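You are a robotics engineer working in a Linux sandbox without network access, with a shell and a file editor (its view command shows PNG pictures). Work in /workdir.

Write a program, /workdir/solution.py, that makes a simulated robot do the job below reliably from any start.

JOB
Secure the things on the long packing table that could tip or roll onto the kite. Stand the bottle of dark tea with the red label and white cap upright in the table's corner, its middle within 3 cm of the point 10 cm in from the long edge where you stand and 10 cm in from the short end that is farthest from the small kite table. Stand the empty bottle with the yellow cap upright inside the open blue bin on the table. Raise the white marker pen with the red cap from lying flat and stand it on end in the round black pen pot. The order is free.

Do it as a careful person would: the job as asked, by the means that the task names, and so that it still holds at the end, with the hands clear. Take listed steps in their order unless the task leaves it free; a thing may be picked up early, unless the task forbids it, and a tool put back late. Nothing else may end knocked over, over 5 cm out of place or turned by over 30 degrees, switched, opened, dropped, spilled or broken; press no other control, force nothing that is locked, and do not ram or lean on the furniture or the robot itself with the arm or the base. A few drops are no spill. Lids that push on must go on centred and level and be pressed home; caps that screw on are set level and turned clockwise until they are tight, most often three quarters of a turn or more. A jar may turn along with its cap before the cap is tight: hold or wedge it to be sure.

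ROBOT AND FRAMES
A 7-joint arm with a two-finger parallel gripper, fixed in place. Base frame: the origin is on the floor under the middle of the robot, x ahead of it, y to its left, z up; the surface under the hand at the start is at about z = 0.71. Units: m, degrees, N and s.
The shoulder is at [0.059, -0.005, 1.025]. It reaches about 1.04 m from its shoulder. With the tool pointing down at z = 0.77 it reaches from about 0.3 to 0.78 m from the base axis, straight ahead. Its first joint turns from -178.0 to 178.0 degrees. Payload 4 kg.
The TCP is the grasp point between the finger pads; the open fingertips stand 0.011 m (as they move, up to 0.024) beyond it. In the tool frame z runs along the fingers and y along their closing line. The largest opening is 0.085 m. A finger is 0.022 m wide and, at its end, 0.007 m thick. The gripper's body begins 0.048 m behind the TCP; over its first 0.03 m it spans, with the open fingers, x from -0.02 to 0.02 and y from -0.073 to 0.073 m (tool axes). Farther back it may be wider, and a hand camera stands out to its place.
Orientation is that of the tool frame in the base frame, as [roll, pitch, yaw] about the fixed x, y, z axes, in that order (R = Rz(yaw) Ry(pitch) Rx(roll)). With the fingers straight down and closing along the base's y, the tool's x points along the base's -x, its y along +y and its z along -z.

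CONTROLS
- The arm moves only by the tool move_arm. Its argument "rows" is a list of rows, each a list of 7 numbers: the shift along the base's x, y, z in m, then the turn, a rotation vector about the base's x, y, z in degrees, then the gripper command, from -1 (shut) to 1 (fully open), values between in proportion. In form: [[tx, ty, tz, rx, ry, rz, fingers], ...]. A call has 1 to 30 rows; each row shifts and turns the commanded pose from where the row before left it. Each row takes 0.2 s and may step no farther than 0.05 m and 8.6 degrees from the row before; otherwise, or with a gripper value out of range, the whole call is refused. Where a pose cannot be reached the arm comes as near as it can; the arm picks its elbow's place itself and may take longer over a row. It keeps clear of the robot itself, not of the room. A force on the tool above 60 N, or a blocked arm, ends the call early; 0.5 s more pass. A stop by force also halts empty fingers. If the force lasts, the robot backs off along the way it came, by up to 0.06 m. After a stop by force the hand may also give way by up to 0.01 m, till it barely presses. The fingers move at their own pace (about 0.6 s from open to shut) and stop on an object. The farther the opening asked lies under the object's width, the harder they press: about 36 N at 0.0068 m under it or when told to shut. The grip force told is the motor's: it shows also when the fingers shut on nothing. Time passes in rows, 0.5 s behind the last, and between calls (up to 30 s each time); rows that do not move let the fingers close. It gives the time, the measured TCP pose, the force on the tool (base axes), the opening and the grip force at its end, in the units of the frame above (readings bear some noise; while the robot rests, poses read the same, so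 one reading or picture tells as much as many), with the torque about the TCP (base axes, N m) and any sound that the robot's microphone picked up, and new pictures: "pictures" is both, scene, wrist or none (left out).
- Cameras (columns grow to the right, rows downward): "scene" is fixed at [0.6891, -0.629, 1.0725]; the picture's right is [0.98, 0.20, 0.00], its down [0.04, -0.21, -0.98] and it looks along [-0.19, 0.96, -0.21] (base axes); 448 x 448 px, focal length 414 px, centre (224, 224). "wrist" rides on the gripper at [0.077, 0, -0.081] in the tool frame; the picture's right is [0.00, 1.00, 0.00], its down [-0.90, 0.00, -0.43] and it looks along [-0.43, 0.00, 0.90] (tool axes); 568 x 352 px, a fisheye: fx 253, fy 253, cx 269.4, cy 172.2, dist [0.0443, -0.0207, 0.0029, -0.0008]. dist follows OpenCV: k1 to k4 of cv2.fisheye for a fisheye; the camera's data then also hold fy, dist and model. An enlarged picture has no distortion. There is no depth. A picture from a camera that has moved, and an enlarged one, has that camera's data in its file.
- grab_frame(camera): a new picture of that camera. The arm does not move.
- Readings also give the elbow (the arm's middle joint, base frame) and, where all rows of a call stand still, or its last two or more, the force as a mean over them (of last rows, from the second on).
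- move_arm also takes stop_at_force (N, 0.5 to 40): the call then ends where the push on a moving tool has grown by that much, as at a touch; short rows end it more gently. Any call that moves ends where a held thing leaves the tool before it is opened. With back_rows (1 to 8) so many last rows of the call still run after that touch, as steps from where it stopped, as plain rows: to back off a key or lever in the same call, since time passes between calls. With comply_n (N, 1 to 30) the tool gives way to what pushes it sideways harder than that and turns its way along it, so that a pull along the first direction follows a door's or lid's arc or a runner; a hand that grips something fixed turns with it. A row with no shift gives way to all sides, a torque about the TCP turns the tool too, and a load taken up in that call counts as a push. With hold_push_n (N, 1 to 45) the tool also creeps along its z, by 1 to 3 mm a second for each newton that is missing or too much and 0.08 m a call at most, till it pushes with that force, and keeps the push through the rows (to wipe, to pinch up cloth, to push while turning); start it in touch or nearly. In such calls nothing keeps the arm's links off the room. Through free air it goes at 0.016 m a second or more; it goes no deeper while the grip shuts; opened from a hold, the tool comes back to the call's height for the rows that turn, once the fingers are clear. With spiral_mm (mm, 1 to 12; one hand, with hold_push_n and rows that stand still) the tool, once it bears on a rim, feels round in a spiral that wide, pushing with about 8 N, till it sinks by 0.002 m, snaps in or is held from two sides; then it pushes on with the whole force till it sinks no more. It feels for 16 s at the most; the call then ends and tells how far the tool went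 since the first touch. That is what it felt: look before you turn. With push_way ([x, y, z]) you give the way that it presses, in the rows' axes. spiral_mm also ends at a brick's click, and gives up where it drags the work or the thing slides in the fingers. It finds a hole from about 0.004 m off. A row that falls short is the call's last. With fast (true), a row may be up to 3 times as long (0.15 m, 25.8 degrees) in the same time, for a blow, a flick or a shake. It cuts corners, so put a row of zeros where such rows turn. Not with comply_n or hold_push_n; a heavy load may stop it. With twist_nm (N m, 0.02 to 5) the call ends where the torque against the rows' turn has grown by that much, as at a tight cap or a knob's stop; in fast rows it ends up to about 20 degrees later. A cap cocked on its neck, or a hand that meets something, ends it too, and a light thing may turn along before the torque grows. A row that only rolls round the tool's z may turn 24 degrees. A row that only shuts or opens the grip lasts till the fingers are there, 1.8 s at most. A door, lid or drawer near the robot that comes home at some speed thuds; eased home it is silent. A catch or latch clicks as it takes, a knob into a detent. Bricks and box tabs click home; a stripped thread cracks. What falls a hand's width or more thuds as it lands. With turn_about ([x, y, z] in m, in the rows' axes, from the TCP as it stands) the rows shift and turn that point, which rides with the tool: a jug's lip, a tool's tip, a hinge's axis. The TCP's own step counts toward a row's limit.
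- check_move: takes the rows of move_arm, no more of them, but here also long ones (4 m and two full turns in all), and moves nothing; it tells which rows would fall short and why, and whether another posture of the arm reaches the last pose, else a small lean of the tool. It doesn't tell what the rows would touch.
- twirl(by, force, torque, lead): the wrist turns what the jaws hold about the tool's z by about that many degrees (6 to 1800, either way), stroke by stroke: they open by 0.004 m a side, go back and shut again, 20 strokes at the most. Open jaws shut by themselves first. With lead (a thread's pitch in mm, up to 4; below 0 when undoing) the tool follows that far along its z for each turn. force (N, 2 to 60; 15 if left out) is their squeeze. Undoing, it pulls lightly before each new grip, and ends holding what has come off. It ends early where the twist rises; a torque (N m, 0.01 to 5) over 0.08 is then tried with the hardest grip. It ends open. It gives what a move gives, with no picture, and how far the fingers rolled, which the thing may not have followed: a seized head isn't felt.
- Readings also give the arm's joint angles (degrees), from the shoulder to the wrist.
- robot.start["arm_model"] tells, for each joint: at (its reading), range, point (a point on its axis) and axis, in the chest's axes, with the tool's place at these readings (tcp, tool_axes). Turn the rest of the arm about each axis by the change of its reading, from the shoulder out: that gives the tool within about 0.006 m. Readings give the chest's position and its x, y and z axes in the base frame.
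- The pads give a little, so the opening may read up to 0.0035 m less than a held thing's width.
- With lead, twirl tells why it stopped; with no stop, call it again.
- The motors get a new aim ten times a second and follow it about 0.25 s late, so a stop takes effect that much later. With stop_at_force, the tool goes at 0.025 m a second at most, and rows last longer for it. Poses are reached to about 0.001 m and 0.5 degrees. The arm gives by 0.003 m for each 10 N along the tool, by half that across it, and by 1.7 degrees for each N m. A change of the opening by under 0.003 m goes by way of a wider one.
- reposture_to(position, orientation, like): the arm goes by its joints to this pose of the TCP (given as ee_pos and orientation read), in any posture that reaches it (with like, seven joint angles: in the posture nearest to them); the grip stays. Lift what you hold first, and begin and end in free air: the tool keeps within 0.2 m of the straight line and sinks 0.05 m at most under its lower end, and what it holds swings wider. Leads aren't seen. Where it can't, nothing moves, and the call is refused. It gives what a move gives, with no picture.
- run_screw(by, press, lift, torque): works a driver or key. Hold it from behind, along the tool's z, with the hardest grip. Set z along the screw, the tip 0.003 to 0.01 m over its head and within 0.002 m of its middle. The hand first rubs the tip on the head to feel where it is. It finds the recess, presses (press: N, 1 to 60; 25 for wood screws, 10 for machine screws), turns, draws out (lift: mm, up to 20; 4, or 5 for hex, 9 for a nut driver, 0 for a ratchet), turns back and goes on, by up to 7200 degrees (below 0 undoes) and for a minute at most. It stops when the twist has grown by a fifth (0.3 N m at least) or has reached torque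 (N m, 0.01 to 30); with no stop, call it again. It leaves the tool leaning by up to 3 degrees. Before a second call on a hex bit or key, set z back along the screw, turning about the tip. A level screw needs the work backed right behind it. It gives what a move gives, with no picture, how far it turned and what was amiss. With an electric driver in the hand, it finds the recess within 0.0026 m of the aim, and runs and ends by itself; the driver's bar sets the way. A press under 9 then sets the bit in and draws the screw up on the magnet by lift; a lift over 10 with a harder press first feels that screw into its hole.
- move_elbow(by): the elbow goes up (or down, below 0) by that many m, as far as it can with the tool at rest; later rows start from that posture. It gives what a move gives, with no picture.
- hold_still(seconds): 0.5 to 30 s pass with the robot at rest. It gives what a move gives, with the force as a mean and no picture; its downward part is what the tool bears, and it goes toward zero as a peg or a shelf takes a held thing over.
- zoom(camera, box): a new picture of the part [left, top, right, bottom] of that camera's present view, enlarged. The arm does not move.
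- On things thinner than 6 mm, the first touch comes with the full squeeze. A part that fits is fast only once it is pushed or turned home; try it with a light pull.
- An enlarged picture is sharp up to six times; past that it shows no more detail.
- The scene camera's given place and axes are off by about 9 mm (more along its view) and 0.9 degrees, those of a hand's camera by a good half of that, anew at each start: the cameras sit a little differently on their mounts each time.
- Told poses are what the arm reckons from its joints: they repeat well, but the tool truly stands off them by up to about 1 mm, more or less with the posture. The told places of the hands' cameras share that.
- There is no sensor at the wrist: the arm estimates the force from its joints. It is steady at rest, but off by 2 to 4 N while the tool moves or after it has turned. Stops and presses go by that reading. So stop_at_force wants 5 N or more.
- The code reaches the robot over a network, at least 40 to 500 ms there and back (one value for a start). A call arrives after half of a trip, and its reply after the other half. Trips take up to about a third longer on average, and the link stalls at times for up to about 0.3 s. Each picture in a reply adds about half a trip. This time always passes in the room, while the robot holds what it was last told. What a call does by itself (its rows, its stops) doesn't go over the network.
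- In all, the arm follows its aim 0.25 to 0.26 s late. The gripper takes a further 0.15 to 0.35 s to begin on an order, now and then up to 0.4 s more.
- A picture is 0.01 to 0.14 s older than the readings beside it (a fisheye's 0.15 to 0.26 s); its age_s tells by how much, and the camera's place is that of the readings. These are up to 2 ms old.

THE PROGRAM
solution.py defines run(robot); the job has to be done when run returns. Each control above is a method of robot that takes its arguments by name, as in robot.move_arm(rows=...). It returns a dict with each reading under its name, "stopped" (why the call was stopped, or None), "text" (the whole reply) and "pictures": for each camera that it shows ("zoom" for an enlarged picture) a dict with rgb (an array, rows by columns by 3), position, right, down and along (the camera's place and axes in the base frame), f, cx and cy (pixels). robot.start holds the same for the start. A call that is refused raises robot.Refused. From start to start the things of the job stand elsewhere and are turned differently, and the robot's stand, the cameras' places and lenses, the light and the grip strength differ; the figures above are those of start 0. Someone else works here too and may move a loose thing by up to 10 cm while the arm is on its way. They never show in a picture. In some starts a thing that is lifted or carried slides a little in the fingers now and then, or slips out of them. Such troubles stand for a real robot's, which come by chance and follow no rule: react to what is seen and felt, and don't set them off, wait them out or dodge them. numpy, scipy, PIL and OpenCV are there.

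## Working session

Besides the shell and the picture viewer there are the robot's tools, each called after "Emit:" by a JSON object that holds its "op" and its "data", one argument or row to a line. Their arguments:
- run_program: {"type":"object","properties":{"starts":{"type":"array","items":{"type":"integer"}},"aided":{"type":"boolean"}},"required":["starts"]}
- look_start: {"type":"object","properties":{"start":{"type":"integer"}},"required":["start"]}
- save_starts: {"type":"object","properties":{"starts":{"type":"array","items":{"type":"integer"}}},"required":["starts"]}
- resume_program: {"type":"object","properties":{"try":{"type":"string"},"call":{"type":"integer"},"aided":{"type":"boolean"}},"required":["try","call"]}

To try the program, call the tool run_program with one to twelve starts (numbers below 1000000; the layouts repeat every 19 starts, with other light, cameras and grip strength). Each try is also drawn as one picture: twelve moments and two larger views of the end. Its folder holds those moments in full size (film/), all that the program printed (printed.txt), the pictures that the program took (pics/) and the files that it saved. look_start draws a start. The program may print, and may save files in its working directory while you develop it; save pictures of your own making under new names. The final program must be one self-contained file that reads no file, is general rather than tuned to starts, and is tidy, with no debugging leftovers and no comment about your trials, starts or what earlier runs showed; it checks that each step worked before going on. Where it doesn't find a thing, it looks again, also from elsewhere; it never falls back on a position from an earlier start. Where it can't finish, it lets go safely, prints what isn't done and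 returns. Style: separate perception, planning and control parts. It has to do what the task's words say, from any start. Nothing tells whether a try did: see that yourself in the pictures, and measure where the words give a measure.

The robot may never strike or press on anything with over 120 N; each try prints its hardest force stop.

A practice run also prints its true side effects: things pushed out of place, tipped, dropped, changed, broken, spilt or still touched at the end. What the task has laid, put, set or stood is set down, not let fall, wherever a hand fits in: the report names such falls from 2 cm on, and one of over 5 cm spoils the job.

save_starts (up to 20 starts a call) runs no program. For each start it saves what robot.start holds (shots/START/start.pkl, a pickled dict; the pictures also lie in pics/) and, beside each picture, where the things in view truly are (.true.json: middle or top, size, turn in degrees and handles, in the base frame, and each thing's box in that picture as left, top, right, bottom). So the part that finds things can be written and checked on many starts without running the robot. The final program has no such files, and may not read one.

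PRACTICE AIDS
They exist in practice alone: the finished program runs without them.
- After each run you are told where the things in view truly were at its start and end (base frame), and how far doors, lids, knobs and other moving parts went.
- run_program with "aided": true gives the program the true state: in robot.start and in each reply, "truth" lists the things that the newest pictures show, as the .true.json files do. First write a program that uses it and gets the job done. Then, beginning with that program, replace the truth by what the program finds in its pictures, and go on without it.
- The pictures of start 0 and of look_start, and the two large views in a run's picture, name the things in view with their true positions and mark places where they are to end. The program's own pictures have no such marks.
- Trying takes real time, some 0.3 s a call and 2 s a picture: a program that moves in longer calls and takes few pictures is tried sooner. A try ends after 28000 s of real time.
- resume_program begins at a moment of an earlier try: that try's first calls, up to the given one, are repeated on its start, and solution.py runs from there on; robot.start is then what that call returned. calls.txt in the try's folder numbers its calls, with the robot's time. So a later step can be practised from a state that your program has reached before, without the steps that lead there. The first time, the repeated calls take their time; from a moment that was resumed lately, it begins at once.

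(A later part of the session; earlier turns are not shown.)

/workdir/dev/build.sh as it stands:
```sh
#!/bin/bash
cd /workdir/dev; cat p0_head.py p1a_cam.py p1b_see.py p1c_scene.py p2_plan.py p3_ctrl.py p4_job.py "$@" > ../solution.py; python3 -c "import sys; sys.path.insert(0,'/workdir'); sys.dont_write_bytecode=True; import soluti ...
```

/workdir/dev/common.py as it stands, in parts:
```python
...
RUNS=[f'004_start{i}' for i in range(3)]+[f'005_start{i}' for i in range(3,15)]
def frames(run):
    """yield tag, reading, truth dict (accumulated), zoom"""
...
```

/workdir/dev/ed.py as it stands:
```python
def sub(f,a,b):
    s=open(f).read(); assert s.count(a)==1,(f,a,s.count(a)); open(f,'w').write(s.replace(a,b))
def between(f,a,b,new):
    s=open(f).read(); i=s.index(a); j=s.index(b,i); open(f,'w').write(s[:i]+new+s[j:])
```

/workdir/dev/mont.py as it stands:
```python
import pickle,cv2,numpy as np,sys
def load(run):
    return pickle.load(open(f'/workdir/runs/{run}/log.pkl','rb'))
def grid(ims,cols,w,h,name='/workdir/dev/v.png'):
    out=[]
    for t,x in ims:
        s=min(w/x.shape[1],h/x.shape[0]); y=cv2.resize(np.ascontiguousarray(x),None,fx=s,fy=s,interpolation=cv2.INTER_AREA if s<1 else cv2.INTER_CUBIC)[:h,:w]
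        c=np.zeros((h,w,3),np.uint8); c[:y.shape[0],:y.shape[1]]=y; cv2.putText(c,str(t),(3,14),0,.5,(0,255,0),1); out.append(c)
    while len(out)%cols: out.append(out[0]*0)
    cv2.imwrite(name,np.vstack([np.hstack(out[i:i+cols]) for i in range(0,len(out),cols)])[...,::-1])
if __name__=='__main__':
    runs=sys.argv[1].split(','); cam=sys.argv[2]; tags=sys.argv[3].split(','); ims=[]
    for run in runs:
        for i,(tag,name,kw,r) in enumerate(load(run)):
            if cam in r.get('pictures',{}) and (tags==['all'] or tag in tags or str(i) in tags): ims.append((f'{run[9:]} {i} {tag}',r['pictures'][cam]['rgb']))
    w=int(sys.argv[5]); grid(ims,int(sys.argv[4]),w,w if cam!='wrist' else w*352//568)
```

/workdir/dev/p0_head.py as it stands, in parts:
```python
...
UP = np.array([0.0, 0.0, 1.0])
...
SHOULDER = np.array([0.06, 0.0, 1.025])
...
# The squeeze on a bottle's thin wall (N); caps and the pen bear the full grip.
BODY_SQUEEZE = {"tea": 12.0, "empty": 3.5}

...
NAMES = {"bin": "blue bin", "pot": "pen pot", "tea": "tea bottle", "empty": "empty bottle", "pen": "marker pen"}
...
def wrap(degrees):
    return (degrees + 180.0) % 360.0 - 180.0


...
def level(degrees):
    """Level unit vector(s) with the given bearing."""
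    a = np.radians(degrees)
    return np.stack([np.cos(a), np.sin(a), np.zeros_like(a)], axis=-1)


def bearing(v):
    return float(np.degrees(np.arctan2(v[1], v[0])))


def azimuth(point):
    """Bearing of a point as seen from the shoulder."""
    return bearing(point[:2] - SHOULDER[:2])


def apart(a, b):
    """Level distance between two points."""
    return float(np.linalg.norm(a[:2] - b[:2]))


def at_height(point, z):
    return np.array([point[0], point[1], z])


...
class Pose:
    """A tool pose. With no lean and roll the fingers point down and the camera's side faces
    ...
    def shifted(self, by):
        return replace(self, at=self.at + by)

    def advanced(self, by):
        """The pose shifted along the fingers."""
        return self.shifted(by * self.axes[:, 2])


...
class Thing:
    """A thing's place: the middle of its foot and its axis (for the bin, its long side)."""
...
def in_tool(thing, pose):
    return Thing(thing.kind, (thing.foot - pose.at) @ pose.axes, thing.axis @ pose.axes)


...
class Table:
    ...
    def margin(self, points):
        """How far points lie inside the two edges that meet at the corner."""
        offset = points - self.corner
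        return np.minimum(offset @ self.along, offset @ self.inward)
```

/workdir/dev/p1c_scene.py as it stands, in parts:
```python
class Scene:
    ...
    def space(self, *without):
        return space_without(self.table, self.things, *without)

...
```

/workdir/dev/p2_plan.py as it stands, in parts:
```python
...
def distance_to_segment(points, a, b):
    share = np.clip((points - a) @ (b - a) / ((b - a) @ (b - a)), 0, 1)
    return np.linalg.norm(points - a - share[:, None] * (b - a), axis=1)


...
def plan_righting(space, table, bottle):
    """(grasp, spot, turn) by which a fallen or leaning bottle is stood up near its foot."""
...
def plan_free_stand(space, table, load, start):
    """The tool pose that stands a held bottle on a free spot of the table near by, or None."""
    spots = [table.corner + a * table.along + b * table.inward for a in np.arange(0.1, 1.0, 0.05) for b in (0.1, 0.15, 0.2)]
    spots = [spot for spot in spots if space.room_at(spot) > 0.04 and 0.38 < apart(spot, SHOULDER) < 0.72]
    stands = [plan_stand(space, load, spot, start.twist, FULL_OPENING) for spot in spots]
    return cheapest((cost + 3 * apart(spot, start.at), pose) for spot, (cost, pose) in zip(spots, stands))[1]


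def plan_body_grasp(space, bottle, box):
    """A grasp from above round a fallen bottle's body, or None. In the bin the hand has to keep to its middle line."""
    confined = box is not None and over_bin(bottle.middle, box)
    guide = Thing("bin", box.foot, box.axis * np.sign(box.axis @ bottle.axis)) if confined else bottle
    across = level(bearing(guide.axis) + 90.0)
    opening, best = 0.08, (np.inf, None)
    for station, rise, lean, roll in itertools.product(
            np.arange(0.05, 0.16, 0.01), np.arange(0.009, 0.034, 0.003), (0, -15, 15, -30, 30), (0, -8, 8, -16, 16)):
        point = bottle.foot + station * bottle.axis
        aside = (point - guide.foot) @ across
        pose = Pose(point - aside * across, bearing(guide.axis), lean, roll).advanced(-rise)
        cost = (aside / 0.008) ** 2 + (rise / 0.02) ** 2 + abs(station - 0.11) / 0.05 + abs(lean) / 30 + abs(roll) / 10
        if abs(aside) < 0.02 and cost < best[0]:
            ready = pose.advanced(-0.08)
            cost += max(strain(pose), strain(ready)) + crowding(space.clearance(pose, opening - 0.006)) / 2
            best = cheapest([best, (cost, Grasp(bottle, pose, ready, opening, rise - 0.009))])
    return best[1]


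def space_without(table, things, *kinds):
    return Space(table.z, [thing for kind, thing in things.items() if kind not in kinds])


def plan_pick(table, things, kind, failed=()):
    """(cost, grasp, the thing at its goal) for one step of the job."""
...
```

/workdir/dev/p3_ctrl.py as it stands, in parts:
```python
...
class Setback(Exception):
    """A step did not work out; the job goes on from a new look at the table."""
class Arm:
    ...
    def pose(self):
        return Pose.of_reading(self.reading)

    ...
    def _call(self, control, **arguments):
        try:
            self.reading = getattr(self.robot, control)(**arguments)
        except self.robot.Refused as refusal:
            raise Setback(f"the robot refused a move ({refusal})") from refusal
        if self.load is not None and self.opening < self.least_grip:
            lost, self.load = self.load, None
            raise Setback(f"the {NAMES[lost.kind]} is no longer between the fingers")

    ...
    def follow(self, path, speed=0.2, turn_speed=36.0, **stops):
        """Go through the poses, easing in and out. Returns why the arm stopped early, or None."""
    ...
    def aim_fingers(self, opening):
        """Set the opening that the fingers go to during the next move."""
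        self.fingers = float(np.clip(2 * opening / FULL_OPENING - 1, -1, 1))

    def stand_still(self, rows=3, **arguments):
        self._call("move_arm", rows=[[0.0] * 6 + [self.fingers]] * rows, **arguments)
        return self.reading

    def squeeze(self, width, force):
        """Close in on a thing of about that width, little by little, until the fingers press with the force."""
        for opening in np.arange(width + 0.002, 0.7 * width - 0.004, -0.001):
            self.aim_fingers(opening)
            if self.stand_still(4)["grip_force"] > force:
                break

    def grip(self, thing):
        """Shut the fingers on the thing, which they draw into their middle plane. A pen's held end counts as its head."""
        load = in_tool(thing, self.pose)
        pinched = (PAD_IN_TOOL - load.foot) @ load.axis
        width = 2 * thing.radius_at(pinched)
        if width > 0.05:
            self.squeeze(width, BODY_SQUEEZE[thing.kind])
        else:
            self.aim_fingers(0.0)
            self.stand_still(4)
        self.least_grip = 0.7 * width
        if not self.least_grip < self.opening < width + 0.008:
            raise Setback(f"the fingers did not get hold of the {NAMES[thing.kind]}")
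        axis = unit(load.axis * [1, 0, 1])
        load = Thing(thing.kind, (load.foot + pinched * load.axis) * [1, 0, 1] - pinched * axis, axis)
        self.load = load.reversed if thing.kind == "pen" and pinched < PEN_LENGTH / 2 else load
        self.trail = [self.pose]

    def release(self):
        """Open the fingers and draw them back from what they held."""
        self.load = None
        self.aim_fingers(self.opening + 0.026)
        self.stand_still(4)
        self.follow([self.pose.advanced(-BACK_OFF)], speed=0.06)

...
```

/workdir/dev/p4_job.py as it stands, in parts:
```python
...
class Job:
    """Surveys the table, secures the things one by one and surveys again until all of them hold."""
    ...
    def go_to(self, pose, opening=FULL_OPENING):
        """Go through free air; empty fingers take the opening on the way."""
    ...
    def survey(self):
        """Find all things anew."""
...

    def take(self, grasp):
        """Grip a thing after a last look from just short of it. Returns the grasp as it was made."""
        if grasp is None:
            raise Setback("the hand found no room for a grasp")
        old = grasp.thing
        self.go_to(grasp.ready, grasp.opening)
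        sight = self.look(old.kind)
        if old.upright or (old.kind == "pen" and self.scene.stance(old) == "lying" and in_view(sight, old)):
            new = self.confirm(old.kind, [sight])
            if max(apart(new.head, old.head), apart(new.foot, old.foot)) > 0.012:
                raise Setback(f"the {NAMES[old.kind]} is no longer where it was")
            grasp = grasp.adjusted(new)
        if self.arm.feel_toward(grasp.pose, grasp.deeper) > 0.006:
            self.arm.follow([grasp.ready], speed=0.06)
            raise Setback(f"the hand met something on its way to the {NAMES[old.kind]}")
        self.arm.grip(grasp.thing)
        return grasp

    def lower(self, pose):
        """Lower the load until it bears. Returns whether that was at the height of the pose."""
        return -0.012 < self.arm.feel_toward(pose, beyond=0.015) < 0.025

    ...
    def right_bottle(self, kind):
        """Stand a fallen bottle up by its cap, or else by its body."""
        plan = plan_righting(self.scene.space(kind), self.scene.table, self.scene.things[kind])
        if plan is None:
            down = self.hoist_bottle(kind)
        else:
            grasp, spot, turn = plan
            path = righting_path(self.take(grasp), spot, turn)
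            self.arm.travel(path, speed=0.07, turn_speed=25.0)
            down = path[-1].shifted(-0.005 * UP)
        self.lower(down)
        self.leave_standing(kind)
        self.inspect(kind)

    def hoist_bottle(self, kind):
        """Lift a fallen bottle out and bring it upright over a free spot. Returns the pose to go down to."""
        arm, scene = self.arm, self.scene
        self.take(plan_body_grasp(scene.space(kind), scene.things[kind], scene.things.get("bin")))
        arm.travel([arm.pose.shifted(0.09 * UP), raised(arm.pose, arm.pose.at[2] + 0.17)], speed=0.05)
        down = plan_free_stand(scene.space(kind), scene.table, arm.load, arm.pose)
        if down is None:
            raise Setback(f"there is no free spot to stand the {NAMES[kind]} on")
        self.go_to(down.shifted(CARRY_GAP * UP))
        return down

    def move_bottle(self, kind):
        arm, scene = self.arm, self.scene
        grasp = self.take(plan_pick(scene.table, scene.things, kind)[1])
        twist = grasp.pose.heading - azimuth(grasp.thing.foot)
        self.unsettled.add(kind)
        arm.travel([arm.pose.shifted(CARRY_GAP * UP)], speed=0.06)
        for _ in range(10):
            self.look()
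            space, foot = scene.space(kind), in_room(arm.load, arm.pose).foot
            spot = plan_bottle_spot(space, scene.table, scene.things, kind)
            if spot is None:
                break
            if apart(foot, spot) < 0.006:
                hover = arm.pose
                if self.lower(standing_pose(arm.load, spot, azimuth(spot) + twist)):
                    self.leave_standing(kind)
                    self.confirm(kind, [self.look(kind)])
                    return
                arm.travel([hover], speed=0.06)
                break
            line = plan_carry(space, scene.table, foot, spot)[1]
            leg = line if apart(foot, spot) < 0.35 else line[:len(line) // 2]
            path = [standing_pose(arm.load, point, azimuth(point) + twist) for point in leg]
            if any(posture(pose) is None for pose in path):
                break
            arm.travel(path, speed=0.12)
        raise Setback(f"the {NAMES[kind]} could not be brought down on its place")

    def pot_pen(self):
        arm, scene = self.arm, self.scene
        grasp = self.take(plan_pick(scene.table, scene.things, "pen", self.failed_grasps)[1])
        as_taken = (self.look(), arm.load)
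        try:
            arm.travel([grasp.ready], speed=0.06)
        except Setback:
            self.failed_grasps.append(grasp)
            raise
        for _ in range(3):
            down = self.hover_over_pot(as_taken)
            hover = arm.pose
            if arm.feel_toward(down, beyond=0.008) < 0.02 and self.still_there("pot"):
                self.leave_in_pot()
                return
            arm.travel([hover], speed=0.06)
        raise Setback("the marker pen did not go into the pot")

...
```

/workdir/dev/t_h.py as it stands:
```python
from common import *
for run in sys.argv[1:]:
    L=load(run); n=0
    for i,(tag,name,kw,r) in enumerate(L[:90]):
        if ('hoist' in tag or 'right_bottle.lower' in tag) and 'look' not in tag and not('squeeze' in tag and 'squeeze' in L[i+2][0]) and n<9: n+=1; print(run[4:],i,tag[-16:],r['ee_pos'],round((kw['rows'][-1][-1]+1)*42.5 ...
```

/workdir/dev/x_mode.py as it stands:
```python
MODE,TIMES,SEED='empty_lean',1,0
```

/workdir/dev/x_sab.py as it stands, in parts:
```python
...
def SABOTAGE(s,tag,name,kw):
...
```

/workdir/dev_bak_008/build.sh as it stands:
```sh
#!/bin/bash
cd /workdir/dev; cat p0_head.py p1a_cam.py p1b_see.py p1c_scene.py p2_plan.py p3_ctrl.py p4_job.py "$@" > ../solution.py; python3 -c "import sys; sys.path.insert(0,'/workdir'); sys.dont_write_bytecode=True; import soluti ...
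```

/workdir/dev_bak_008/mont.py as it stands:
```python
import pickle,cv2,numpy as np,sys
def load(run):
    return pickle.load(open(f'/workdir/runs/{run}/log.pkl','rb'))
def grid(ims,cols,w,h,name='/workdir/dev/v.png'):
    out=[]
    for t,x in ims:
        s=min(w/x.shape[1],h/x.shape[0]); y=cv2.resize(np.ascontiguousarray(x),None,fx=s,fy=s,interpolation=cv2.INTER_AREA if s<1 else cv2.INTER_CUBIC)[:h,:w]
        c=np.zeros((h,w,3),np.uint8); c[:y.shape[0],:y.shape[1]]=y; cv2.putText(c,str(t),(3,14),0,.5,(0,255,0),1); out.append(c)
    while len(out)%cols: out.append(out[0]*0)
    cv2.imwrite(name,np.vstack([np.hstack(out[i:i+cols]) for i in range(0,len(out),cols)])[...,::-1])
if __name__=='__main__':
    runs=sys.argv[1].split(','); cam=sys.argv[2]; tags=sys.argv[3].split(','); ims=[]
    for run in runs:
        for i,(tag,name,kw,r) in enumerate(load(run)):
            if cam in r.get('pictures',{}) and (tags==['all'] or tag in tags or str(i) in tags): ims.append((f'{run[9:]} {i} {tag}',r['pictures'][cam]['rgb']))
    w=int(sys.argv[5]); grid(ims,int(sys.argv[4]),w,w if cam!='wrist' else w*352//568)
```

```bash
cd /workdir/dev && python3 t_h.py 016_start2 017_start4 018_start9; sed -n 10,60p ../runs/018_start9/out.txt | grep -v "seek>find" | cut -c1-150 | head -32
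```

```text
start2 20 ake.go_to.travel [0.7594, -0.0057, 0.8727] 80.0 0.0804 0.0 [-1.0, -1.1, -0.9]  
start2 22 take.feel_toward [0.7595, -0.0059, 0.7888] 80.0 0.0804 0.1 [0.8, 0.0, -0.2]   the force on the tool
start2 47 ake.grip.squeeze [0.7603, -0.0048, 0.7923] 42.0 0.0408 1.1 [0.2, -1.1, 7.1]  
start2 48 ake.grip.squeeze [0.7604, -0.0048, 0.7923] 41.0 0.0408 0.9 [0.3, -0.6, 6.5]  
start4 20 ake.go_to.travel [0.722, 0.0437, 0.8728] 80.0 0.0804 0.0 [-0.7, -0.3, 1.4]  
start4 22 take.feel_toward [0.7231, 0.0437, 0.7839] 80.0 0.08 0.1 [-0.8, 1.3, 0.6]  
start4 29 ake.grip.squeeze [0.7228, 0.0433, 0.7832] 60.0 0.0616 3.3 [-0.9, 1.4, -2.5]  the held thing left th
start4 30 ake.grip.squeeze [0.7229, 0.0433, 0.7833] 59.0 0.0608 6.2 [-1.1, 1.4, -2.4]  
start4 31 st_bottle.travel [0.7229, 0.0437, 0.9526] 59.0 0.0604 5.3 [-1.6, 0.4, -0.3]  
start4 32 tle.go_to.travel [0.4075, 0.4313, 1.0896] 59.0 0.0604 6.1 [-0.8, 1.0, 0.7]  
start4 33 tle.go_to.travel [0.2209, 0.5732, 0.8715] 59.0 0.06 5.0 [-1.2, -0.3, 0.7]  
start4 34 ower.feel_toward [0.2217, 0.5738, 0.8426] 59.0 0.06 4.4 [1.0, 2.5, -0.4]   the force on the tool
start9 24 ake.go_to.travel [0.6531, -0.0251, 0.9218] 80.0 0.0803 0.1 [1.8, -0.7, 0.7]  
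start9 25 ake.go_to.travel [0.6794, 0.0407, 0.8731] 80.0 0.0803 0.1 [2.7, 0.9, 0.4]  
start9 27 take.feel_toward [0.6796, 0.0412, 0.7766] 80.0 0.08 0.0 [-1.6, -0.4, -1.5]   the force on the tool
start9 28 ake.grip.squeeze [0.6802, 0.0421, 0.7801] 66.0 0.0675 5.1 [0.5, 1.0, 1.1]  
start9 29 st_bottle.travel [0.6792, 0.0404, 0.8202] 66.0 0.0656 0.0 [-1.0, 0.7, 0.0]  the held thing left th
19 t139 update>find bin (0.733 bin@[0.681, 0.044, 0.773]/b48e0)
19 t139 inspect>confirm bin bin@[0.681, 0.043, 0.773]/b48e0
23 t146 update>refine leaning (0.805 empty@[0.673, 0.017, 0.769]/b-110e16)
23 t146 update>find empty (0.803 empty@[0.673, 0.017, 0.77]/b-110e16)
23 t146 inspect>confirm empty empty@[0.673, 0.017, 0.769]/b-110e16
23 t146 right_bottle>plan_righting None
23 t146 hoist_bottle>plan_body_grasp GP[0.679, 0.041, 0.793]/t-135l0r0
   [call 27 right_bottle.hoist_bottle.take.feel_toward t 169.7 stopped in row 28: the force on the tool chan  [0.6796, 0.0412, 0.7766] 0.08 [-1.6, -0.
27 t170 take>feel_toward -0.016
   [call 29 right_bottle.hoist_bottle.travel t 173.8 stopped in row 7: the held thing left the too  [0.6792, 0.0404, 0.8202] 0.0656 [-1.0, 0.7, 0.0] ]
Looking again, since a move ended early (stopped in row 7: the held thing left the tool; the commanded pose is now the measured one).
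31 t178 put_back>feel_toward 0.001
42 t213 survey>find bin (0.249 bin@[0.719, -0.012, 0.773]/b172e0)
42 t213 survey>find pot (0.271 pot@[0.778, 0.349, 0.759])
42 t213 survey>find tea (0.240 tea@[0.404, 0.416, 0.825])
42 t213 survey>find empty (0.212 empty@[0.197, 0.447, 0.825])
42 t213 survey>find pen (0.068 pen@[0.788, 0.347, 0.795]/b-129e-71)
52 t252 notice_moves>search empty standing (0.311 empty@[0.198, 0.528, 0.825])
60 t272 notice_moves>search tea standing (0.487 tea@[0.432, 0.351, 0.825])
60 t272 notice_moves>search empty standing (0.000 None)
62 t276 notice_moves>search tea standing (0.483 tea@[0.372, 0.343, 0.825])
64 t283 notice_moves>search pot standing (0.365 pot@[0.734, 0.502, 0.759])
72 t303 notice_moves>search pot standing (0.320 pot@[0.676, 0.246, 0.759])
74 t307 notice_moves>search pot standing (0.333 pot@[0.669, 0.361, 0.759])
The blue bin was not found.
88 t342 notice_moves>search tea standing (0.000 None)
90 t348 notice_moves>search empty standing (0.348 empty@[0.12, 0.512, 0.825])
96 t362 notice_moves>search tea standing (0.510 tea@[0.425, 0.298, 0.825])
98 t365 notice_moves>search tea standing (0.431 tea@[0.478, 0.433, 0.825])
The pen pot was not found.
116 t406 notice_moves>search empty standing (0.132 empty@[0.353, 0.466, 0.825])
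118 t409 notice_moves>search empty standing (0.384 empty@[0.348, 0.517, 0.825])
```

View /workdir/runs/018_start9/film.png

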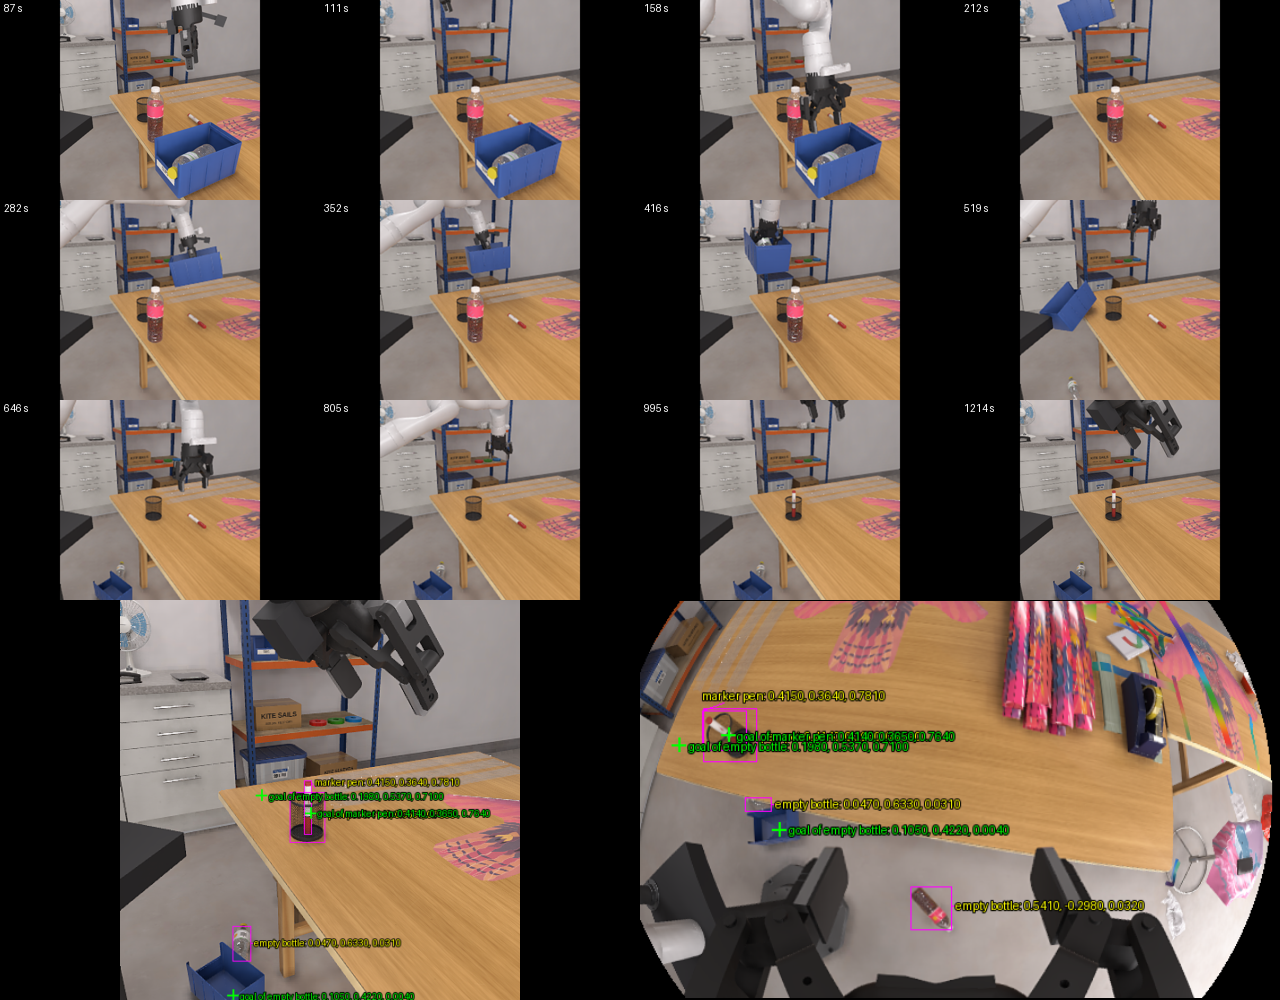

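```bash
cd /workdir/dev && sed -n 1,14p t_mc.py | cut -c1-200; cat > t_lie.py <<'E'
from common import *
src=open('t_mc.py').read()
import json
a,b=level(-45.),level(45.)
rng=np.random.default_rng(int(sys.argv[1])); res={}
WS=[next(f[2] for f in frames(r) if len(f[2])==6) for r in RUNS[3:]]
t0=time.time()
while time.time()-t0<float(sys.argv[2]):
    W=dict(WS[rng.integers(len(WS))]); table=W.pop('table'); kind=rng.choice(['tea','empty'])
    goal=table.corner_spot if kind=='tea' else W['bin'].foot
    p=W[kind].foot+rng.uniform(0,1)*(goal-W[kind].foot)+rng.normal(0,.06,3); ax=level(rng.uniform(0,360))
    B=Thing(kind,at_height(p,.742),ax); sp=space_without(table,W,kind)
    if table.margin(B.middle)<.02 or distance_to_segment(sp.points,B.foot+.02*ax,B.head-.03*ax).min()<.034: continue
    t=time.time(); r='cap' if plan_righting(sp,table,B) else None; dt=time.time()-t
    if not r:
        g=plan_body_grasp(sp,B,W['bin']); r='body' if g and plan_free_stand(sp,table,in_tool(B,g.pose),g.pose) else 'none'
        print(r,kind,'capreach %.2f rel %.0f capgap %.3f %.1fs'%(apart(B.head,SHOULDER),wrap(bearing(ax)-azimuth(B.head)),np.linalg.norm(sp.points-B.head,axis=1).min(),dt))
    res[r]=res.get(r,0)+1
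print(res)
E
OMP_NUM_THREADS=1 python3 t_lie.py 0 150 | tail -22
```

```text
from common import *
from common import _fmt
import json,re
def layout(i):
    W={}; T=None
    for c in ('wrist','scene'):
        th=json.load(open(f'/workdir/shots/{i}/pics/000_{c}.true.json'))['things']
        bs=[t for t in th if t['name']=='empty bottle']
        if len(bs)==2:
            for k,t in zip(('tea','empty'),bs): W[k]=Thing(k,at_height(t['centre'],.71),UP)
        for t in th:
            if t['name']=='marker pen': a=level(float(t['yaw'])); W['pen']=Thing('pen',np.array(t['centre'])-a*PEN_LENGTH/2,a)
            if t['name']=='pen pot': W['pot']=Thing('pot',at_height(t['centre'],.71),UP)
    if i<15:
body tea capreach 0.51 rel -61 capgap 0.044 3.3s
body empty capreach 0.34 rel 164 capgap 0.216 0.2s
body tea capreach 0.68 rel 6 capgap 0.161 0.3s
body tea capreach 0.76 rel -38 capgap 0.089 0.0s
body empty capreach 0.71 rel 12 capgap 0.019 0.2s
body empty capreach 0.70 rel -44 capgap 0.073 0.4s
body tea capreach 0.62 rel -7 capgap 0.130 0.4s
body empty capreach 0.63 rel 82 capgap 0.057 3.2s
body empty capreach 0.40 rel 178 capgap 0.107 0.1s
body tea capreach 0.50 rel -72 capgap 0.021 4.6s
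body tea capreach 0.46 rel -70 capgap 0.013 6.3s
body tea capreach 0.76 rel -9 capgap 0.212 0.0s
body empty capreach 0.61 rel 115 capgap 0.045 1.8s
body tea capreach 0.68 rel 5 capgap 0.229 0.3s
body empty capreach 0.67 rel -64 capgap 0.035 1.2s
body empty capreach 0.78 rel 1 capgap 0.212 0.0s
body empty capreach 0.32 rel 143 capgap 0.165 0.7s
body empty capreach 0.44 rel 105 capgap 0.011 5.0s
body tea capreach 0.63 rel -33 capgap 0.024 1.0s
body tea capreach 0.34 rel 172 capgap 0.144 0.1s
body tea capreach 0.78 rel 6 capgap 0.347 0.0s
{'cap': 34, 'body': 41, 'none': 4}
```

```bash
cd /workdir/dev && cat > /workdir/solution.py <<'E'
def run(robot):
    o=0.059
    for i in range(9):
        o-=0.0005
        r=robot.move_arm(rows=[[0,0,0,0,0,0,o/0.0425-1]]*4)
        print(round(o*1e3,1),r['gripper_width'],r['grip_force'],r.get('heard') or '',end='; ')
E
wc -l /workdir/runs/017_start4/calls.txt; head -2 /workdir/runs/017_start4/calls.txt; python3 -c "
from common import *
print(load('017_start4')[30][3]['time'])"; sed -n '30p;63p' /workdir/runs/017_start4/calls.txt
```

```text
184 /workdir/runs/017_start4/calls.txt
1 1.6 s move_arm
2 7.8 s reposture_to
145.8
30 71.2 s move_arm
63 145.8 s move_arm
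```

Emit:
{"op": "resume_program", "data": {
  "try": "017_start4",
  "call": 63,
  "aided": true
}}

```text
start 4: the program ran to its end; ended at 159 s after 9 calls; force stops 0; side effects: empty bottle tipped; empty bottle is still touched; picture: runs/019_start4/film.png
truly, at the start (base frame, m): empty bottle middle [0.293, 0.387, 0.823], turned 117.0 degrees; packing table front top [0.679, 0.099, 0.71], turned -45.0 degrees; empty bottle middle [0.513, 0.237, 0.823], turned -25.0 degrees; marker pen middle [0.566, 0.446, 0.719], turned 67.0 degrees; pen pot middle [0.346, 0.552, 0.759], turned 138.0 degrees; lid middle [0.293, 0.387, 0.932], turned 117.0 degrees; lid middle [0.513, 0.237, 0.932], turned -25.0 degrees
truly, at the end (base frame, m): empty bottle middle [0.293, 0.387, 0.823], turned 117.0 degrees; packing table front top [0.679, 0.099, 0.71], turned -45.0 degrees; empty bottle middle [0.721, 0.059, 0.768], turned 6.0 degrees; parts bin top [0.719, 0.073, 0.714], turned 7.0 degrees; marker pen middle [0.566, 0.446, 0.719], turned 67.0 degrees; pen pot middle [0.346, 0.552, 0.759], turned 138.0 degrees; bin marked CLIPS middle [0.719, 0.073, 0.772], turned 7.0 degrees; lid middle [0.733, -0.047, 0.793], turned 6.0 degrees
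58.5 0.0608 5.8 ; 58.0 0.0604 7.9 ; 57.5 0.0604 8.8 ; 57.0 0.06 9.9 ; 56.5 0.06 11.5 ; 56.0 0.06 11.9 ; 55.5 0.0592 14.4 ; 55.0 0.0592 14.7 ; 54.5 0.0588 17.6 ;
```

```bash
cd /workdir/dev && python3 - <<'E'
from ed import *
sub('p0_head.py','{"tea": 12.0, "empty": 3.5}','{"tea": 14.0, "empty": 9.0}')
between('p3_ctrl.py','    def squeeze(self','    def grip(self','''    def squeeze(self, width, force):
        """Close in on a thing of about that width, little by little, until the fingers keep pressing with the force."""
        self.follow([self.pose.advanced(-0.005)])
        for opening in np.arange(width + 0.002, 0.7 * width - 0.004, -0.001):
            self.aim_fingers(opening)
            if all(self.stand_still(4)["grip_force"] > force for _ in range(2)):
                break

''')
sub('p3_ctrl.py','''        """Open the fingers and draw them back from what they held."""
        self.load = None
        self.aim_fingers(self.opening + 0.026)''','''        """Open the fingers, not so wide that they could jam in the bin, and draw them back from what they held."""
        self.load = None
        self.aim_fingers(min(self.opening + 0.026, 0.075))''')
sub('p3_ctrl.py','if self.load is not None and self.opening < self.least_grip:','if self.load is not None and (self.opening < self.least_grip or self.reading["grip_force"] < 1.0):')
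sub('p2_plan.py','rise - 0.009','rise - 0.001')
sub('p2_plan.py','abs(station - 0.11) / 0.05','abs(station - 0.1) / 0.04')
E
./build.sh x_log.py
```

```text
ok 3.13.1
```

Emit:
{"op": "resume_program", "data": {
  "try": "011_start9",
  "call": 34,
  "aided": true
}}

```text
start 9: the program ran to its end; ended at 457 s after 144 calls; force stops 0; side effects: none; picture: runs/020_start9/film.png
truly, at the start (base frame, m): empty bottle middle [0.491, 0.177, 0.823], turned 122.0 degrees; empty bottle middle [0.514, 0.295, 0.823], turned -150.0 degrees; marker pen middle [0.624, 0.384, 0.719], turned -46.0 degrees; pen pot middle [0.382, 0.337, 0.759], turned -177.0 degrees; lid middle [0.514, 0.295, 0.932], turned -150.0 degrees
truly, at the end (base frame, m): empty bottle middle [0.198, 0.536, 0.823], turned 176.0 degrees; packing table front top [0.679, 0.099, 0.71], turned -45.0 degrees; empty bottle middle [0.677, 0.043, 0.827], turned 147.0 degrees; marker pen middle [0.381, 0.335, 0.781], turned 130.0 degrees; pen pot middle [0.382, 0.337, 0.759], turned -177.0 degrees; lid middle [0.198, 0.536, 0.932], turned 176.0 degrees
Looking again, since the empty bottle is no longer between the fingers.
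Both bottles and the pen stand in their places.
```

Emit:
{"op": "resume_program", "data": {
  "try": "011_start2",
  "call": 49,
  "aided": true
}}

```text
start 2: the program ran to its end; ended at 1031 s after 303 calls; force stops 0; side effects: empty bottle tipped; picture: runs/021_start2/film.png
truly, at the start (base frame, m): empty bottle middle [0.221, 0.366, 0.823], turned -114.0 degrees; packing table front top [0.643, 0.064, 0.71], turned -45.0 degrees; empty bottle middle [0.414, 0.179, 0.823], turned -75.0 degrees; parts bin top [0.776, -0.027, 0.714], turned -143.0 degrees; marker pen middle [0.503, 0.395, 0.719], turned -87.0 degrees; pen pot middle [0.319, 0.313, 0.759], turned -158.0 degrees; lid middle [0.414, 0.179, 0.932], turned -75.0 degrees; lid middle [0.221, 0.366, 0.932], turned -114.0 degrees
truly, at the end (base frame, m): empty bottle middle [0.167, 0.499, 0.823], turned -102.0 degrees; packing table front top [0.643, 0.064, 0.71], turned -45.0 degrees; empty bottle middle [0.77, -0.034, 0.745], turned 17.0 degrees; parts bin top [0.773, -0.03, 0.714], turned -138.0 degrees; marker pen middle [0.322, 0.311, 0.781], turned -4.0 degrees; pen pot middle [0.32, 0.313, 0.759], turned -158.0 degrees; lid middle [0.167, 0.499, 0.932], turned -102.0 degrees
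Looking again, since the fingers did not get hold of the empty bottle.
Looking again, since the hand found no room for a grasp.
Looking again, since the hand found no room for a grasp.
Looking again, since the marker pen is no longer where it was.
Looking again, since the hand found no room for a grasp.
Looking again, since the hand found no room for a grasp.
Looking again, since the hand found no room for a grasp.
Looking again, since the hand found no room for a grasp.
Looking again, since the hand found no room for a grasp.
Looking again, since the hand found no room for a grasp.
Looking again, since the hand found no room for a grasp.
Looking again, since the hand found no room for a grasp.
Looking again, since the hand found no room for a grasp.
Not done: stand the empty bottle in the blue bin.
```

```bash
cd /workdir/dev && python3 t_h.py 020_start9 021_start2; grep -B3 -A1 "no longer betw" ../runs/020_start9/out.txt | cut -c1-190;  python3 - <<'E'
from common import *
L=load('021_start2')
for i in (21,22,23,24,27,30,33,36,40): r=L[i][3]; print(i,r['ee_pos'][2],r['gripper_width'],r['grip_force'],r['force'],[(t['centre'],t['tilt']) for t in r.get('truth',[]) if t['name']=='empty bottle' and t['tilt']>5])
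E
```

```text
start9 24 ake.go_to.travel [0.6492, -0.027, 0.9223] 80.0 0.0803 0.1 [0.4, -0.9, -0.5]  
start9 25 ake.go_to.travel [0.6737, 0.0344, 0.8752] 80.0 0.0803 0.1 [1.9, 0.0, 0.4]  
start9 27 take.feel_toward [0.6735, 0.0351, 0.7814] 80.0 0.08 0.0 [-0.2, -0.5, -3.0]   the force on the tool
start9 32 ake.grip.squeeze [0.6746, 0.0353, 0.7895] 63.0 0.0669 10.6 [0.7, 0.2, 0.4]  
start9 33 ake.grip.squeeze [0.6746, 0.0353, 0.7895] 63.0 0.0669 11.0 [0.8, 0.0, 0.4]  
start9 34 st_bottle.travel [0.6731, 0.0337, 0.7988] 63.0 0.0627 0.1 [0.3, -1.1, -1.5]  the held thing left th
start9 59 ake.go_to.travel [0.6701, 0.0324, 0.8734] 80.0 0.0803 0.2 [-0.5, 0.8, -1.0]  
start9 61 take.feel_toward [0.6698, 0.0326, 0.7802] 80.0 0.08 0.0 [-0.6, -0.2, -0.2]   the force on the tool
start9 70 ake.grip.squeeze [0.6696, 0.0319, 0.785] 59.0 0.0624 9.5 [0.5, -1.0, 0.2]  
start2 20 ake.go_to.travel [0.7593, -0.0067, 0.8737] 80.0 0.0804 0.2 [1.0, -2.9, -0.2]  
start2 22 take.feel_toward [0.759, -0.0062, 0.8184] 80.0 0.0804 0.1 [-0.7, -1.7, 1.1]  
start2 23 take.feel_toward [0.7589, -0.0072, 0.7829] 80.0 0.0801 0.1 [2.3, 0.2, 0.7]   the force on the tool
start2 49 ake.grip.squeeze [0.7598, -0.0061, 0.7921] 42.0 0.042 0.8 [2.0, 2.1, 2.4]  
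start2 50 ake.grip.squeeze [0.7598, -0.0062, 0.7921] 41.0 0.042 1.1 [1.6, 2.2, 2.8]  
   [call 27 right_bottle.hoist_bottle.take.feel_toward t 166.4 stopped in row 27: the force on the tool chan  [0.6735, 0.0351, 0.7814] 0.08 [-0.2, -0.5, -3.0] ]
27 t166 take>feel_toward -0.013
   [call 34 right_bottle.hoist_bottle.travel t 178.2 stopped in row 4: the held thing left the too  [0.6731, 0.0337, 0.7988] 0.0627 [0.3, -1.1, -1.5] ]
Looking again, since the empty bottle is no longer between the fingers.
44 t207 survey>find bin (0.731 bin@[0.677, 0.043, 0.772]/b47e0)
21 0.8744 0.0804 0.1 [-0.7, -0.2, -1.0] [([0.76, -0.04, 0.772], 75)]
22 0.8184 0.0804 0.1 [-0.7, -1.7, 1.1] [([0.76, -0.04, 0.772], 75)]
23 0.7829 0.0801 0.1 [2.3, 0.2, 0.7] [([0.772, -0.031, 0.745], 90)]
24 0.7891 0.0804 0.0 [2.9, 1.9, 0.8] [([0.772, -0.031, 0.745], 90)]
27 0.789 0.0644 0.1 [2.0, 1.8, -0.1] [([0.772, -0.031, 0.745], 90)]
30 0.7893 0.0615 0.2 [1.8, 2.1, 1.1] [([0.772, -0.031, 0.745], 90)]
33 0.7893 0.0588 0.5 [3.6, 3.2, 2.4] [([0.771, -0.031, 0.745], 90)]
36 0.7896 0.0556 0.9 [2.1, 3.1, 2.5] [([0.769, -0.033, 0.745], 90)]
40 0.7897 0.052 0.4 [0.9, 0.7, 3.3] [([0.768, -0.034, 0.745], 90)]
```

```bash
cd /workdir/dev && python3 - <<'E'
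from ed import *
sub('p4_job.py','''    def take(self, grasp):
        """Grip a thing after a last look from just short of it. Returns the grasp as it was made."""
        if grasp is None:
            raise Setback("the hand found no room for a grasp")
''','''    def take(self, kind, grasp):
        """Grip a thing after a last look from just short of it. Returns the grasp as it was made."""
        if grasp is None:
            self.tries[kind] += 2
            raise Setback(f"the hand found no room to grasp the {NAMES[kind]}")
''')
s=open('p4_job.py').read()
a=s.index('    def take('); b=s.index('    def lower(')
s=s[:a]+s[a:b].replace('old.kind','kind')+s[b:]
s=s.replace('self.take(grasp)','self.take(kind, grasp)').replace('self.take(plan_body','self.take(kind, plan_body').replace('self.take(plan_pick(scene.table, scene.things, kind)','self.take(kind, plan_pick(scene.table, scene.things, kind)').replace('self.take(plan_pick(scene.table, scene.things, "pen"','self.take("pen", plan_pick(scene.table, scene.things, "pen"')
open('p4_job.py','w').write(s)
E
cat > x_knock.py <<'E'

# dev only: tip a bottle over before the job
_work=Job.work
def _knock_then_work(self):
    self.survey(); sc=self.scene; arm=self.arm
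    rng=np.random.default_rng(int(self.robot.start['pictures']['wrist']['f']*1000)+SEED)
    for kind in KINDS:
        B=sc.things[kind]; sp=sc.space(kind)
        for _ in range(200):
            d=level(azimuth(B.foot)+rng.uniform(-SPAN,SPAN))
            L=Thing(kind,at_height(B.foot+.03*d,.742),d)
            if sc.table.margin(L.head+.03*d)>.08 and distance_to_segment(sp.points,L.foot,L.head).min()>.035: break
        P=Pose(B.head-.04*d+.005*UP,azimuth(B.foot),10)
        self.go_to(P.shifted(.06*UP),0.0); arm.follow([P],speed=.1); arm.follow([P.shifted(.10*d)],speed=.05); arm.follow([P.shifted(.10*d+.08*UP)],speed=.1)
        print('   SABOTAGE',kind+'_knock',bearing(d))
    arm.stand_still(20)
    return _work(self)
Job.work=_knock_then_work
E
echo "KINDS,SPAN,SEED=['tea'],100,0" > x_mode.py; ./build.sh x_log.py x_knock.py x_mode.py
```

```text
ok 3.13.1
```

Emit:
{"op": "run_program", "data": {
  "starts": [1,2,4,6,10,11],
  "aided": true
}}

```text
start 1: the program ran to its end; ended at 331 s after 122 calls; force stops 0; side effects: none; picture: runs/022_start1/film.png
truly, at the start (base frame, m): empty bottle middle [0.483, 0.404, 0.823], turned -54.0 degrees; packing table front top [0.714, 0.135, 0.71], turned -45.0 degrees; empty bottle middle [0.601, 0.147, 0.823], turned 112.0 degrees; marker pen middle [0.688, 0.442, 0.719], turned 123.0 degrees; pen pot middle [0.31, 0.489, 0.759], turned -123.0 degrees; lid middle [0.601, 0.147, 0.932], turned 112.0 degrees; lid middle [0.483, 0.404, 0.932], turned -54.0 degrees
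truly, at the end (base frame, m): empty bottle middle [0.234, 0.571, 0.823], turned -55.0 degrees; packing table front top [0.714, 0.135, 0.71], turned -45.0 degrees; empty bottle middle [0.819, 0.217, 0.827], turned 113.0 degrees; parts bin top [0.816, 0.22, 0.714], turned -133.0 degrees; marker pen middle [0.312, 0.49, 0.781], turned 156.0 degrees; pen pot middle [0.31, 0.489, 0.759], turned -123.0 degrees; lid middle [0.234, 0.571, 0.932], turned -55.0 degrees
Looking again, since the tea bottle is no longer between the fingers.
Both bottles and the pen stand in their places.

start 2: the program ran to its end; ended at 337 s after 112 calls; force stops 0; side effects: none; picture: runs/022_start2/film.png
truly, at the start (base frame, m): empty bottle middle [0.221, 0.366, 0.823], turned -114.0 degrees; packing table front top [0.643, 0.064, 0.71], turned -45.0 degrees; empty bottle middle [0.414, 0.179, 0.823], turned -75.0 degrees; parts bin top [0.776, -0.027, 0.714], turned -143.0 degrees; marker pen middle [0.503, 0.395, 0.719], turned -87.0 degrees; pen pot middle [0.319, 0.313, 0.759], turned -158.0 degrees; lid middle [0.414, 0.179, 0.932], turned -75.0 degrees; lid middle [0.221, 0.366, 0.932], turned -114.0 degrees
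truly, at the end (base frame, m): empty bottle middle [0.164, 0.499, 0.823], turned -163.0 degrees; packing table front top [0.643, 0.064, 0.71], turned -45.0 degrees; empty bottle middle [0.775, -0.031, 0.827], turned -104.0 degrees; parts bin top [0.776, -0.027, 0.714], turned -143.0 degrees; marker pen middle [0.322, 0.312, 0.781], turned -7.0 degrees; pen pot middle [0.32, 0.313, 0.759], turned -158.0 degrees; lid middle [0.164, 0.499, 0.932], turned -163.0 degrees
Both bottles and the pen stand in their places.

start 4: the program ran to its end; ended at 272 s after 110 calls; force stops 0; side effects: none; picture: runs/022_start4/film.png
truly, at the start (base frame, m): empty bottle middle [0.293, 0.387, 0.823], turned 117.0 degrees; packing table front top [0.679, 0.099, 0.71], turned -45.0 degrees; empty bottle middle [0.513, 0.237, 0.823], turned -25.0 degrees; marker pen middle [0.566, 0.446, 0.719], turned 67.0 degrees; pen pot middle [0.346, 0.552, 0.759], turned 138.0 degrees; lid middle [0.293, 0.387, 0.932], turned 117.0 degrees; lid middle [0.513, 0.237, 0.932], turned -25.0 degrees
truly, at the end (base frame, m): empty bottle middle [0.194, 0.535, 0.823], turned 137.0 degrees; packing table front top [0.679, 0.099, 0.71], turned -45.0 degrees; empty bottle middle [0.717, 0.075, 0.827], turned -46.0 degrees; marker pen middle [0.345, 0.553, 0.781], turned -17.0 degrees; pen pot middle [0.346, 0.552, 0.759], turned 138.0 degrees; lid middle [0.194, 0.535, 0.932], turned 137.0 degrees
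Both bottles and the pen stand in their places.

start 6: the program ran to its end; ended at 247 s after 109 calls; force stops 0; side effects: none; picture: runs/022_start6/film.png
truly, at the start (base frame, m): empty bottle middle [0.299, 0.344, 0.823], turned 112.0 degrees; empty bottle middle [0.431, 0.227, 0.823], turned 45.0 degrees; parts bin top [0.737, 0.081, 0.714], turned -49.0 degrees; marker pen middle [0.612, 0.323, 0.719], turned -10.0 degrees; pen pot middle [0.324, 0.513, 0.759], turned -33.0 degrees; lid middle [0.431, 0.227, 0.932], turned 45.0 degrees; lid middle [0.299, 0.344, 0.932], turned 112.0 degrees; bin marked CLIPS middle [0.737, 0.081, 0.772], turned -49.0 degrees
truly, at the end (base frame, m): empty bottle middle [0.162, 0.498, 0.823], turned 95.0 degrees; packing table front top [0.643, 0.064, 0.71], turned -45.0 degrees; empty bottle middle [0.739, 0.082, 0.827], turned 20.0 degrees; marker pen middle [0.325, 0.512, 0.781], turned 148.0 degrees; pen pot middle [0.324, 0.513, 0.759], turned -33.0 degrees; lid middle [0.162, 0.498, 0.932], turned 95.0 degrees
Looking again, since the robot refused a move (it found no way there; nothing moved).
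Both bottles and the pen stand in their places.

start 10: the program ran to its end; ended at 263 s after 106 calls; force stops 0; side effects: none; picture: runs/022_start10/film.png
truly, at the start (base frame, m): empty bottle middle [0.326, 0.344, 0.823], turned -26.0 degrees; empty bottle middle [0.498, 0.184, 0.823], turned 135.0 degrees; marker pen middle [0.592, 0.455, 0.719], turned -42.0 degrees; pen pot middle [0.413, 0.432, 0.759], turned 32.0 degrees; lid middle [0.498, 0.184, 0.932], turned 135.0 degrees; lid middle [0.326, 0.344, 0.932], turned -26.0 degrees
truly, at the end (base frame, m): empty bottle middle [0.234, 0.499, 0.823], turned -32.0 degrees; empty bottle middle [0.697, 0.023, 0.827], turned 114.0 degrees; marker pen middle [0.382, 0.478, 0.781], turned 125.0 degrees; pen pot middle [0.382, 0.478, 0.759], turned 33.0 degrees; lid middle [0.234, 0.499, 0.932], turned -32.0 degrees
Both bottles and the pen stand in their places.

start 11: the program ran to its end; ended at 387 s after 148 calls; force stops 0; side effects: none; picture: runs/022_start11/film.png
truly, at the start (base frame, m): empty bottle middle [0.41, 0.234, 0.823], turned 172.0 degrees; packing table front top [0.679, 0.029, 0.71], turned -45.0 degrees; empty bottle middle [0.478, 0.154, 0.823], turned -160.0 degrees; parts bin top [0.811, 0.018, 0.714], turned -139.0 degrees; marker pen middle [0.558, 0.403, 0.719], turned -85.0 degrees; pen pot middle [0.321, 0.327, 0.759], turned -172.0 degrees; lid middle [0.478, 0.154, 0.932], turned -160.0 degrees; lid middle [0.41, 0.234, 0.932], turned 172.0 degrees
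truly, at the end (base frame, m): empty bottle middle [0.197, 0.464, 0.823], turned 171.0 degrees; packing table front top [0.679, 0.029, 0.71], turned -45.0 degrees; empty bottle middle [0.813, 0.015, 0.827], turned -180.0 degrees; parts bin top [0.811, 0.018, 0.714], turned -139.0 degrees; marker pen middle [0.317, 0.326, 0.781], turned -30.0 degrees; pen pot middle [0.321, 0.327, 0.759], turned -172.0 degrees; lid middle [0.197, 0.464, 0.932], turned 171.0 degrees
Looking again, since the tea bottle is no longer between the fingers.
Both bottles and the pen stand in their places.
```

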